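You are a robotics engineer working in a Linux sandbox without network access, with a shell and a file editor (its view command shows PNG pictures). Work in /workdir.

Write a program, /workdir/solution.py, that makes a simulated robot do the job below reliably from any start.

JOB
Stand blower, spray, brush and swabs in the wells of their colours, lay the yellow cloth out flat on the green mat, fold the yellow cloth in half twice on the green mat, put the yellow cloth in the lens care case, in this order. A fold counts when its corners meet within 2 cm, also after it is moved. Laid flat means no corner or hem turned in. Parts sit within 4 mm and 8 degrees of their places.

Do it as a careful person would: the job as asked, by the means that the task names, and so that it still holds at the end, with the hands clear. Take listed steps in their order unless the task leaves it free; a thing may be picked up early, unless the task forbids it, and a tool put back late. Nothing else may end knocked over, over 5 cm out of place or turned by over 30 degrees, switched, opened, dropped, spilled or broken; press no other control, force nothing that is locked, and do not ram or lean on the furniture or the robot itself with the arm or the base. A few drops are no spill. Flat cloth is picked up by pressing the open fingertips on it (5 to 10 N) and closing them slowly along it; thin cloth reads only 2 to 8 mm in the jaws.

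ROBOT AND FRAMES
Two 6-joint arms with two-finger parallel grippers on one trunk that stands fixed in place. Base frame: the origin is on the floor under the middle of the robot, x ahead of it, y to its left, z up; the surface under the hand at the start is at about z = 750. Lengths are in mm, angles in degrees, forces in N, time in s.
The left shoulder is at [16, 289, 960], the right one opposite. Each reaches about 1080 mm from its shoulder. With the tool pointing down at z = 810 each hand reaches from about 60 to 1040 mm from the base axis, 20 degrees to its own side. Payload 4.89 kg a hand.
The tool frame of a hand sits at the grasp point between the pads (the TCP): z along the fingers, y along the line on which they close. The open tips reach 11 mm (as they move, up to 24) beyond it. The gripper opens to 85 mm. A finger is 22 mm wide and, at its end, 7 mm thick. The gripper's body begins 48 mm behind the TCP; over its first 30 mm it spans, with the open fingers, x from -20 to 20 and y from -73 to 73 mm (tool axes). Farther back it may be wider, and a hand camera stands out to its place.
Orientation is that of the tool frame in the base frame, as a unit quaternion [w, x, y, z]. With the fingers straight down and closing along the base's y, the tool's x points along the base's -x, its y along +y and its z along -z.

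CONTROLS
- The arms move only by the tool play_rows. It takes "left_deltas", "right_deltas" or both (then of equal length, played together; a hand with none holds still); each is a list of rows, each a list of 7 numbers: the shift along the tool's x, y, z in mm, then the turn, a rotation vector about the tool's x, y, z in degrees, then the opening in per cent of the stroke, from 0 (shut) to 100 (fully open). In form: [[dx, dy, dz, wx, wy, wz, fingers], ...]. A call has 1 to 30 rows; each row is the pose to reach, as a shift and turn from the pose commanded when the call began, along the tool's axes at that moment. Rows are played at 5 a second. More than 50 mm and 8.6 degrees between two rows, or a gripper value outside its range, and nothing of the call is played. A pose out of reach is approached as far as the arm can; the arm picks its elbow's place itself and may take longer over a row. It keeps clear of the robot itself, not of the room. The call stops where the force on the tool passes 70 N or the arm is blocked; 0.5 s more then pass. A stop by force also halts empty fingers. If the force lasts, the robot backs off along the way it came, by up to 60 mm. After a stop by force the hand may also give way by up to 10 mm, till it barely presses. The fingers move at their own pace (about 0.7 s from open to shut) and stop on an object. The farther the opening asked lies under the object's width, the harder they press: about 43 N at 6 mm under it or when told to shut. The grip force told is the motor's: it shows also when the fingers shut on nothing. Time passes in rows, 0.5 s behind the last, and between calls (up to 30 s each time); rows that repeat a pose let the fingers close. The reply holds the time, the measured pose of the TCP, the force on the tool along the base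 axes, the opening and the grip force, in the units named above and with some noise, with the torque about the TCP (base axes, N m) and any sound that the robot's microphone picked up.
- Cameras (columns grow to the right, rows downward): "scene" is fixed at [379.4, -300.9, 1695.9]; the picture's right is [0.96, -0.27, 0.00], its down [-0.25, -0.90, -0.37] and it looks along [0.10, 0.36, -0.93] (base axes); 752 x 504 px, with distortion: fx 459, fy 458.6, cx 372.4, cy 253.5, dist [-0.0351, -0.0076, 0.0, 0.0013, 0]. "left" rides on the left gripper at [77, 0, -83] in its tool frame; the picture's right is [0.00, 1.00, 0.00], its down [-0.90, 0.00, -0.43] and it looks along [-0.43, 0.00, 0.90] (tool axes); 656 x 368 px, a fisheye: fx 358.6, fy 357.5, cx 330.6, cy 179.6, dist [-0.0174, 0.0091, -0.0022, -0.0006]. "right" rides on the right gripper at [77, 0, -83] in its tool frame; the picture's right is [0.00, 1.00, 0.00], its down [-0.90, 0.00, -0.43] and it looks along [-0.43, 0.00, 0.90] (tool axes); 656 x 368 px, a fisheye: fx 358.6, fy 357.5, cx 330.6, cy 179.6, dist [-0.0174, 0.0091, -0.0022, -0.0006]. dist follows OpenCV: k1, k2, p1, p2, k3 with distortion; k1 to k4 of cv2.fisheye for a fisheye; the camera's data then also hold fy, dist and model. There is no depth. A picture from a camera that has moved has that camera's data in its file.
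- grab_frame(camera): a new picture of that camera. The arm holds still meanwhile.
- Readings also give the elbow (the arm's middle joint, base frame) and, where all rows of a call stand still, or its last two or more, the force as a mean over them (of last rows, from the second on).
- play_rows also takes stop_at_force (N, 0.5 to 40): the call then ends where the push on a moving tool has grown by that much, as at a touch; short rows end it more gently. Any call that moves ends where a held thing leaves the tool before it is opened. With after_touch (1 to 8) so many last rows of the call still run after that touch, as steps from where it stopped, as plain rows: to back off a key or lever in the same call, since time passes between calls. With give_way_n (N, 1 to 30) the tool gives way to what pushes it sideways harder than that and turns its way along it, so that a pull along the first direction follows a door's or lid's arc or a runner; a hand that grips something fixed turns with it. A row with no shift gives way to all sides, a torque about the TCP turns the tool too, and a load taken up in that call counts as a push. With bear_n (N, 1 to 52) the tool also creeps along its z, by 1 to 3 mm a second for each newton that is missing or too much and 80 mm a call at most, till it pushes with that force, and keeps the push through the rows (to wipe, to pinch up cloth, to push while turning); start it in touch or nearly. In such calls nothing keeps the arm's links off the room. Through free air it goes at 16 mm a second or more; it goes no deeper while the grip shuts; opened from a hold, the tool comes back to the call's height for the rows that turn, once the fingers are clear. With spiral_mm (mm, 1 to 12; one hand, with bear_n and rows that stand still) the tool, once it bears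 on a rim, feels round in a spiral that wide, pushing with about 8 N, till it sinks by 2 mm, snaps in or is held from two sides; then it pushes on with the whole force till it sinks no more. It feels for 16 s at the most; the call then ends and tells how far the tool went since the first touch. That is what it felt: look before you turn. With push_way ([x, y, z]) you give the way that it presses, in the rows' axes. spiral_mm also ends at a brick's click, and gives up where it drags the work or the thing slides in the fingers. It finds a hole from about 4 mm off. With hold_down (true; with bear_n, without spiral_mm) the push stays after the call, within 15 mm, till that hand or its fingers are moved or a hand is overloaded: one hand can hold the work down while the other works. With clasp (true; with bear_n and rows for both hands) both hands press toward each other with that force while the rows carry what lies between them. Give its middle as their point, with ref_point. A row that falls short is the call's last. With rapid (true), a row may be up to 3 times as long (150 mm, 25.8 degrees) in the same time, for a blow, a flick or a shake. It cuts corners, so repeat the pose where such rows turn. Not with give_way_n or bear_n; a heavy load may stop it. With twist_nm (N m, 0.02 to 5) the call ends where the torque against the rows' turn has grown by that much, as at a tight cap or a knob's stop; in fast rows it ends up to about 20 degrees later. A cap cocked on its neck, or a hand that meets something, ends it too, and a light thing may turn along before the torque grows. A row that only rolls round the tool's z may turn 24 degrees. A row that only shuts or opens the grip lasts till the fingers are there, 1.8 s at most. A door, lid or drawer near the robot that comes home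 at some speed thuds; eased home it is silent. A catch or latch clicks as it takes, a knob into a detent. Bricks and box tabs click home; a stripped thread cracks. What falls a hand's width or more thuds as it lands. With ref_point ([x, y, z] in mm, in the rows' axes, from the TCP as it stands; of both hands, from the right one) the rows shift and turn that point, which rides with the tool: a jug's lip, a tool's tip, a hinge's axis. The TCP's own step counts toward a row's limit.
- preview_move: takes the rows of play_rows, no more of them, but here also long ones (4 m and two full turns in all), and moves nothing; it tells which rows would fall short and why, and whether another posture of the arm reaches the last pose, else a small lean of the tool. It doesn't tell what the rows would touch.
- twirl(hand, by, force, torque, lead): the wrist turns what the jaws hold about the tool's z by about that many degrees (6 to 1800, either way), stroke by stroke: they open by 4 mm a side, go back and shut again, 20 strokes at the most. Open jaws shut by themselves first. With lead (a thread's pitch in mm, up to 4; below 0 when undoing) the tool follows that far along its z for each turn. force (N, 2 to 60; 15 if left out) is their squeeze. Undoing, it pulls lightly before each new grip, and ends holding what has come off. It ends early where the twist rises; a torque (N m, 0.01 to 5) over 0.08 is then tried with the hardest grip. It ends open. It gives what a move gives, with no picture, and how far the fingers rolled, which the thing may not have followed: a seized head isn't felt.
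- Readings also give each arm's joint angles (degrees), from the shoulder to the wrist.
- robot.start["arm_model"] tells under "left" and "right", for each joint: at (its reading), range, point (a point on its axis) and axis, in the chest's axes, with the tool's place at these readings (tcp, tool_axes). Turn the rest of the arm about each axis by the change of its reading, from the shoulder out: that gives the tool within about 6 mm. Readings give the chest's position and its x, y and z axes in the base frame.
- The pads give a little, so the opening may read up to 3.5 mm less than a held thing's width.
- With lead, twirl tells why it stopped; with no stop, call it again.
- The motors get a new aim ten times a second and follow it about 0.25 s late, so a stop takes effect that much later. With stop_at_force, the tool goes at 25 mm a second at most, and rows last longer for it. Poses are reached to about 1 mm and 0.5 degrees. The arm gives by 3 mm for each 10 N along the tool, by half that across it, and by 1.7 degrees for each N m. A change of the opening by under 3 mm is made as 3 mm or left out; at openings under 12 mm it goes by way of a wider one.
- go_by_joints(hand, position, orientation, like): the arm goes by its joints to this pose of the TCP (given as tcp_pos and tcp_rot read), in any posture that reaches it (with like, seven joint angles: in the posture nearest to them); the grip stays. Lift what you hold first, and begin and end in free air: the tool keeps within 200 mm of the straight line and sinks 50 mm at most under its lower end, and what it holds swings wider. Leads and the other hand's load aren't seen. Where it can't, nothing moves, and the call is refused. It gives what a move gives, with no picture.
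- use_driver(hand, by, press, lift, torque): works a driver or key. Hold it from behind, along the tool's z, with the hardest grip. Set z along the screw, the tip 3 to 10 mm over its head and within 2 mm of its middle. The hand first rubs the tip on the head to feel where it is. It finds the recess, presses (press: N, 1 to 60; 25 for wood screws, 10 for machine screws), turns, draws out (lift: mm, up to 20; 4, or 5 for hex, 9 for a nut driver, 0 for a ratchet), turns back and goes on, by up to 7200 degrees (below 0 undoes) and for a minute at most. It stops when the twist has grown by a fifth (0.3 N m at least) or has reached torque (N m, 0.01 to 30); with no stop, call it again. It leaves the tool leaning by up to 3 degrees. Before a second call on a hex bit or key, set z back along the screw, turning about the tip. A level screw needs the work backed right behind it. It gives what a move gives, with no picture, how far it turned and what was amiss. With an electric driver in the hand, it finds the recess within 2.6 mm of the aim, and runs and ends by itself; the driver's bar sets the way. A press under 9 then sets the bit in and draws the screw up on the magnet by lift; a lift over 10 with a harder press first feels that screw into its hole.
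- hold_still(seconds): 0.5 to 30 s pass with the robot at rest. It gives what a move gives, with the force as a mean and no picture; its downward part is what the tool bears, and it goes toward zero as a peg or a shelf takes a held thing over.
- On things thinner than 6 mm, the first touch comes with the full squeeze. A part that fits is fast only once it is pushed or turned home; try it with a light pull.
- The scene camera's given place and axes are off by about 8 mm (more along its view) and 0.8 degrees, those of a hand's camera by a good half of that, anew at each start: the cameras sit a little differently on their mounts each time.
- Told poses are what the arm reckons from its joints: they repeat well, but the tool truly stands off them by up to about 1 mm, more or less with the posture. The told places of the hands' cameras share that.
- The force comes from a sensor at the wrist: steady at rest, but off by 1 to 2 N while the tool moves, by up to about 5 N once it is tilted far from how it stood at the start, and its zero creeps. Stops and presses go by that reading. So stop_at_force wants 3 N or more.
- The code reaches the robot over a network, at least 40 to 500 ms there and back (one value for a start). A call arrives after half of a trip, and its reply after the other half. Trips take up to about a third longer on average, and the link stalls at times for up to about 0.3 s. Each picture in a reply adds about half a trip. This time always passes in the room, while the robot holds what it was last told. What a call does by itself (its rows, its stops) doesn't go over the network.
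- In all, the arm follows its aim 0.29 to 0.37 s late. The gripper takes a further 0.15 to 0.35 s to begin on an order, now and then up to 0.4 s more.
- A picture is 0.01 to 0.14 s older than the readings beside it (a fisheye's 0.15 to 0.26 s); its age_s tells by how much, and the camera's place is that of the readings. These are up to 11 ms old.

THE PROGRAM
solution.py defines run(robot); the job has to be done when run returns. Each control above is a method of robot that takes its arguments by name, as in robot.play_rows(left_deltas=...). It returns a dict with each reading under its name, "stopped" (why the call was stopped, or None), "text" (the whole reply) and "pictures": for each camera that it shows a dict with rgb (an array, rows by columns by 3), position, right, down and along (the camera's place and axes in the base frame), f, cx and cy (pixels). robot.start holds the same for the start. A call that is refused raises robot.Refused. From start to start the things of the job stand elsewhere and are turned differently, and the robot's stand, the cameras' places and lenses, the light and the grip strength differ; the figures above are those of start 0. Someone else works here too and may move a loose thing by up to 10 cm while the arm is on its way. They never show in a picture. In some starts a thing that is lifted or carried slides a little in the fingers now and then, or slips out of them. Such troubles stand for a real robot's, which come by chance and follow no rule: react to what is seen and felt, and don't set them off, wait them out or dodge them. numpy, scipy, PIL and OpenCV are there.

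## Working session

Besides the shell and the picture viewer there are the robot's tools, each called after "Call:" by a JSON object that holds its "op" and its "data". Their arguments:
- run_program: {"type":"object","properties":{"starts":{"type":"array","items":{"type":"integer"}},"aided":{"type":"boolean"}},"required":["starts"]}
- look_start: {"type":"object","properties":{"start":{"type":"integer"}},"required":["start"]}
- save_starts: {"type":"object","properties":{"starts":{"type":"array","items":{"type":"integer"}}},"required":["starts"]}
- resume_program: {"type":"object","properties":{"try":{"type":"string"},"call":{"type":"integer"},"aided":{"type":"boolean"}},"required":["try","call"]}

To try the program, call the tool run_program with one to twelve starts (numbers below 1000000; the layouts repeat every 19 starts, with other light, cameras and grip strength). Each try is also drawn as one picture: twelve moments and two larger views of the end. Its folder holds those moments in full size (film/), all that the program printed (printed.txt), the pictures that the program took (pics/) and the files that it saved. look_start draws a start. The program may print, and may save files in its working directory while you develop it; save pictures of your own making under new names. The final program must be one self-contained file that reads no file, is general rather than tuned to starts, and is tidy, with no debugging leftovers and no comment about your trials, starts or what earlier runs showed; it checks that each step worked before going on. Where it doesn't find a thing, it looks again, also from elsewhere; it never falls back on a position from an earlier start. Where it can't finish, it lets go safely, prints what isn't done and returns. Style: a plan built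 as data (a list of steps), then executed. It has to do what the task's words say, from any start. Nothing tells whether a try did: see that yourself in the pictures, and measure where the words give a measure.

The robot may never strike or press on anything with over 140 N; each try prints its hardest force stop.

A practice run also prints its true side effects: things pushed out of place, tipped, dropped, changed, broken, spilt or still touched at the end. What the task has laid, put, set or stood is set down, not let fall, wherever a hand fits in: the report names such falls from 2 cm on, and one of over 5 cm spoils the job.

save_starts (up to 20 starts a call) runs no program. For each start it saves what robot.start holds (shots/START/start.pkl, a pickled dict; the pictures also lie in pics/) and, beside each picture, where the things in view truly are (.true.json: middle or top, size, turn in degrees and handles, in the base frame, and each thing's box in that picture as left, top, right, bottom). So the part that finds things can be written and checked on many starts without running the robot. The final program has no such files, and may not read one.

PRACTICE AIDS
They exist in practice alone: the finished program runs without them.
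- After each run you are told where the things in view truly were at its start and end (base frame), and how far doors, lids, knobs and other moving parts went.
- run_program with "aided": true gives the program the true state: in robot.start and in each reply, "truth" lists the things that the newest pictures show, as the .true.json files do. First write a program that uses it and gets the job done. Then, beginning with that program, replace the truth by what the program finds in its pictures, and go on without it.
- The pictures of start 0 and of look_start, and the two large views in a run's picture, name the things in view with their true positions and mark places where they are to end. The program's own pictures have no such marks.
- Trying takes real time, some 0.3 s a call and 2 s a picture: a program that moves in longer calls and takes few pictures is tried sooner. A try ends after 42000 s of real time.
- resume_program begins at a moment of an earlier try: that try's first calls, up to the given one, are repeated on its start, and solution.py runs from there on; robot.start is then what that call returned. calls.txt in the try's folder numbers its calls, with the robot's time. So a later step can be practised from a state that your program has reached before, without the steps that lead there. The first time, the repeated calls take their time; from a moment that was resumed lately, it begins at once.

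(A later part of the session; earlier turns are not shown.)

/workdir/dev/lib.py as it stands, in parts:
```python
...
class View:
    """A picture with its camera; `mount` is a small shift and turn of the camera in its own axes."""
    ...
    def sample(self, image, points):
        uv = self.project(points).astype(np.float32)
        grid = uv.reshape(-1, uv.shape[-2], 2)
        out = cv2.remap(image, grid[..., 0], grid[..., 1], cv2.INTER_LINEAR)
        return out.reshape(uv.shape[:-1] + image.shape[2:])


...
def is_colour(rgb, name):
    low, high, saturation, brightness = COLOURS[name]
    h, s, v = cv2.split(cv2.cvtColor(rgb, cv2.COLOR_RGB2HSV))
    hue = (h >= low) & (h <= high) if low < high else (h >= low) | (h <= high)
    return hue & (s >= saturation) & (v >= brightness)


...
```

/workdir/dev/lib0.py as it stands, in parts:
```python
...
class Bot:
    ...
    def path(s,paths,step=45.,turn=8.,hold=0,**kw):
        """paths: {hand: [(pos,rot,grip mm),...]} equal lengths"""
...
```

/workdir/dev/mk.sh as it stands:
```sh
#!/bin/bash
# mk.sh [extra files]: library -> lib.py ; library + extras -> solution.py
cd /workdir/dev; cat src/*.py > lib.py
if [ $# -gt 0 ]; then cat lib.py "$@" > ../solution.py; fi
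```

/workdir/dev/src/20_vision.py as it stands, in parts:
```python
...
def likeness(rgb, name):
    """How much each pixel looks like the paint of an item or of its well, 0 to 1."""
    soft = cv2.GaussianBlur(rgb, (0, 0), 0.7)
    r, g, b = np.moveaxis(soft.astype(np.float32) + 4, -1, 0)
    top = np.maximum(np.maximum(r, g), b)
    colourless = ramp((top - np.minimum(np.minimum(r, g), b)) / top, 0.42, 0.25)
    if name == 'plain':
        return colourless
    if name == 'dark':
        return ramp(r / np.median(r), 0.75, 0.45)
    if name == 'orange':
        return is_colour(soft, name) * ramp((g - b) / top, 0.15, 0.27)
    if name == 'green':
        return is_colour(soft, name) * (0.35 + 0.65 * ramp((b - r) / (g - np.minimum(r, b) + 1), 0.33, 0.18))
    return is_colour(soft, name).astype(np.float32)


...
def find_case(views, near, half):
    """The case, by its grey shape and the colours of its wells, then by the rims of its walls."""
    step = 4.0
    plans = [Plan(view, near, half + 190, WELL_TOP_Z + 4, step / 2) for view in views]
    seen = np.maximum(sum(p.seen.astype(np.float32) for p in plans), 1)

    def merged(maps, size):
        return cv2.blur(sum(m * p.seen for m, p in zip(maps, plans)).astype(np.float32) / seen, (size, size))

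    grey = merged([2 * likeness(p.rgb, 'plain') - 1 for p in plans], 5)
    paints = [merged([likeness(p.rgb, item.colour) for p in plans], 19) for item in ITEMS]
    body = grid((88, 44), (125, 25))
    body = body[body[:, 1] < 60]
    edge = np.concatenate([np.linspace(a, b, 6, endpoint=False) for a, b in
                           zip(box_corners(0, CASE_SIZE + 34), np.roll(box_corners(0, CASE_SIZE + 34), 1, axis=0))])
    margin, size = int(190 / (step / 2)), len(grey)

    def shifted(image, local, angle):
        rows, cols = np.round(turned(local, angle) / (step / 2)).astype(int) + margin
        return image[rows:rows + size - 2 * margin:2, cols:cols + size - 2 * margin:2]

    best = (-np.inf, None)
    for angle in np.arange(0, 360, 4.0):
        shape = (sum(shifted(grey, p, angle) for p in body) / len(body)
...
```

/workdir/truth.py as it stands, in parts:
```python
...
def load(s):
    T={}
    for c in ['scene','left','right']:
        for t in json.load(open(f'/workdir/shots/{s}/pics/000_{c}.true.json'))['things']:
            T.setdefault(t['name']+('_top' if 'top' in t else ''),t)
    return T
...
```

```bash
cd /workdir/dev; sed -i 's|(b - r) / (g - np.minimum(r, b) + 1)|(b - r) / (top - np.minimum(r, b) + 1)|; s|half + 190, WELL|half + 200, WELL|; s|int(190 / (step / 2))|int(200 / (step / 2))|' src/20_vision.py; ./mk.sh; python3 a5.py
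```

```text
1 mat [ 0. -1.] 0.0 0.1
  case (array([-0.3, -0.7]), np.float64(-0.2)) 3.0 0.52 0.2;  case (array([-0.5, -1.5]), np.float64(-0.3)) 2.64 0.55 0.2;  case (array([-0.5, -1.3]), np.float64(-0.3)) 2.91 0.49 0.6;  case (array([-0.4, -0.8]), np.float64(-0.3)) 2.01 0.36 0.2;
   blower [ 1.4 -1.2] 0.4 0.7s | [ 0.6 -0.8] 0.58 2.5s | [ 0.9 -0.2] 0.77 0.2s | 
   spray [ 0.9 -2.1] 0.78 0.5s | [ 0.3 -1.8] 0.8 2.1s | [ 0.5 -1.2] 0.82 0.2s | 
   brush [ 1.  -3.5] 0.54 0.5s | [ 0.1 -1.9] 0.64 2.1s | [ 1.3 -2. ] 0.7 0.2s | 
   swabs [ 1.6 -2.1] 0.86 0.5s | [ 0.9 -2.4] 0.85 1.9s | [ 0.8 -0.4] 0.87 0.2s | 
3 mat [-2.  1.] 0.0 0.1
  case (array([-2.1,  0.6]), np.float64(0.3)) 2.64 0.33 0.2;  case (array([-1.8,  0.1]), np.float64(0.5)) 2.95 0.54 0.2;  case (array([-1.5,  0.4]), np.float64(0.5)) 2.93 0.49 0.5;  case (array([-1.7,  0.6]), np.float64(0.5)) 2.09 0.32 0.2;
   blower [-0.9  2.4] 0.33 0.5s | [-0.4  1.4] 0.53 2.4s | [-1.   1.5] 0.73 0.2s | 
   spray [-1.7  1.2] 0.47 0.5s | [-1.   0.8] 0.73 1.9s | [-1.   1.2] 0.78 0.2s | 
   brush [-122.1  270. ] 0.41 0.4s | [-129.9  271.4] 0.39 2.0s | [0.1 0.2] 0.41 0.2s | 
   swabs [-0.7  1.1] 0.77 0.4s | [-0.5  1. ] 0.74 1.9s | [0.2 1.2] 0.74 0.2s | 
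4 mat [-1. -1.] 0.0 0.1
  case (array([-0.3,  0.2]), np.float64(-0.2)) 3.06 0.45 0.2;  case (array([-1.1,  0.5]), np.float64(-0.2)) 2.77 0.52 0.2;  case (array([-0.8,  0.5]), np.float64(-0.2)) 3.08 0.46 0.6;  case (array([-1.,  0.]), np.float64(-0.2)) 2.25 0.34 0.2;
   blower [2.1 1.4] 0.38 0.6s | [ 0.4 -1.6] 0.6 2.4s | [ 0.1 -1.3] 0.81 0.3s | 
   spray [-0.3 -2.6] 0.71 0.5s | [ 0.2 -2.6] 0.7 2.0s | [-0.4 -0.2] 0.82 0.2s | 
   brush [ 0.3 -1.2] 0.53 0.5s | [-0.1 -0.9] 0.48 2.0s | [ 1.2 -1.6] 0.79 0.2s | 
   swabs [-0.4 -1.5] 0.74 0.4s | [-0.1 -1.3] 0.81 1.9s | [-0.5 -0. ] 0.83 0.2s | 
9 mat [0. 1.] 0.0 0.1
  case (array([-0.4, -0.8]), np.float64(0.0)) 2.55 0.55 0.2;  case (array([-0.3, -0.9]), np.float64(0.1)) 2.82 0.49 0.2;  case (array([-0.3, -1. ]), np.float64(0.1)) 2.77 0.48 0.6;  case (array([-0.4, -1.2]), np.float64(0.1)) 1.81 0.35 0.2;
   blower [-0.6  0.3] 0.38 0.6s | [0.3 0.1] 0.38 2.4s | [-0.5 -0.3] 0.79 0.2s | 
   spray [ 0.1 -0.5] 0.73 0.5s | [ 0.8 -0.8] 0.75 2.3s | [ 0.5 -0.5] 0.81 0.2s | 
   brush [0.5 0.4] 0.67 0.6s | [ 0.4 -0.6] 0.7 2.3s | [ 1.4 -1.1] 0.79 0.2s | 
   swabs [-0.2 -0. ] 0.82 0.5s | [-0.1 -0.3] 0.66 2.1s | [-0.1 -0.7] 0.78 0.2s | 
13 mat [0. 1.] 0.0 0.1
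  case (array([-0. ,  0.7]), np.float64(0.4)) 2.76 0.44 0.2;  case (array([0.3, 0.5]), np.float64(0.5)) 2.77 0.45 0.2;  case (array([0.3, 0.6]), np.float64(0.4)) 3.0 0.43 0.7;  case (array([1.2, 0.9]), np.float64(0.6)) 2.3 0.31 0.3;
   blower [0.5 1. ] 0.38 0.6s | [0.6 0.7] 0.66 2.7s | [0.4 0.5] 0.79 0.3s | 
   spray [0.9 0.5] 0.74 0.6s | [ 1.3 -0.3] 0.75 2.4s | [1.3 1.4] 0.77 0.2s | 
   brush [0.1 0.4] 0.75 0.5s | [-0.  -0.2] 0.64 2.4s | [ 1.1 -0.2] 0.84 0.2s | 
   swabs [-0.4 -0.3] 0.66 0.5s | [0.2 0.1] 0.75 2.1s | [0.1 0.1] 0.82 0.2s | 
14 mat [-1.7  0.7] 0.25 0.1
  case (array([-0.4,  1.3]), np.float64(0.6)) 2.96 0.45 0.3;  case (array([-0.6,  1.2]), np.float64(0.6)) 2.53 0.44 0.3;  case (array([-0.6,  1.2]), np.float64(0.6)) 2.98 0.46 0.6;  case (array([0.8, 1.6]), np.float64(1.1)) 2.21 0.32 0.2;
   blower [1.5 2.9] 0.46 0.6s | [1.2 1.1] 0.58 2.8s | [0.5 1.5] 0.76 0.3s | 
   spray [ 0.9 -0. ] 0.46 0.6s | [0.3 0.7] 0.64 2.3s | [0.1 1.2] 0.87 0.2s | 
   brush None 0.27 0.5s | [1.  0.3] 0.59 2.4s | [ 1.9 -0.3] 0.94 0.2s | 
   swabs [0.7 0.5] 0.49 0.5s | [0.4 0.9] 0.78 2.2s | [0. 1.] 0.81 0.2s | 
```

```bash
cd /workdir/dev; cat > a6.py <<'E'
from lib import *
import glob,pickle,time,sys
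sys.path.append('..'); from truth import load
np.set_printoptions(precision=2,suppress=True,linewidth=200)
R=[]
for s in range(19):
    st=pickle.load(open(f'../shots/{s}/start.pkl','rb'))
    for c,p in st['pictures'].items():
        rgb=p['rgb'];g=is_colour(rgb,'green');y=is_colour(rgb,'yellow');w=is_colour(rgb,'wood')
        if g.sum()>2000:
            m=np.median(rgb[g],axis=0);R.append([*(m/m[1]),m[1],*(np.median(rgb[y],axis=0) if y.sum()>1500 else [np.nan]*3),*np.median(rgb[w],axis=0)])
R=np.array(R);print(np.nanpercentile(R,[0,10,50,90,100],axis=0))
MT=pickle.load(open('mounts5.pkl','rb'))
for s in [1,3,4,9,13,14]:
    T=load(s)
    for f in sorted(glob.glob(f'../runs/005_start{s}/snap*right_cal0*.pkl')+glob.glob(f'../runs/005_start{s}/snap*right_item2*.pkl')):
        v=View(pickle.load(open(f,'rb'))['pic'],MT[s]['right']);c=T['green lens brush']['centre']
        px=v.sample(v.rgb,np.array([[[c[0],c[1],z] for z in range(755,780,3)]]))[0]
        g=is_colour(v.rgb,'green');print(s,np.median(px,axis=0),np.median(v.rgb[g],axis=0),g.sum())
E
python3 a6.py
```

```text
[[  0.53   1.     0.69 108.    70.    60.    29.    63.    40.    31.  ]
 [  0.57   1.     0.7  123.6  149.   113.5   36.    82.2   48.6   37.  ]
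 [  0.59   1.     0.74 146.   186.25 139.5   46.   104.    59.    45.  ]
 [  0.62   1.     0.77 169.2  227.5  174.5   67.5  128.8   72.4   57.4 ]
 [  0.65   1.     0.79 210.   255.   222.   100.   148.    89.    74.  ]]
1 [36. 73. 33.] [ 76. 126.  91.] 38855
1 [37. 75. 33.] [ 80. 132.  95.] 13333
3 [49. 84. 27.] [ 94. 151. 111.] 43705
3 [67. 92. 33.] [ 99. 159. 117.] 1635
4 [79. 91. 56.] [ 88. 147. 105.] 44722
4 [48. 98. 43.] [ 87. 145. 105.] 63282
9 [ 48. 105.  49.] [ 99. 161. 123.] 39886
9 [ 58. 123.  61.] [111. 178. 137.] 10072
13 [ 48. 111.  48.] [ 81. 138.  98.] 40783
13 [ 52. 120.  51.] [ 94. 158. 114.] 4655
14 [53. 66. 37.] [ 69. 125.  93.] 41334
14 [33. 77. 34.] [ 66. 120.  89.] 36502
```

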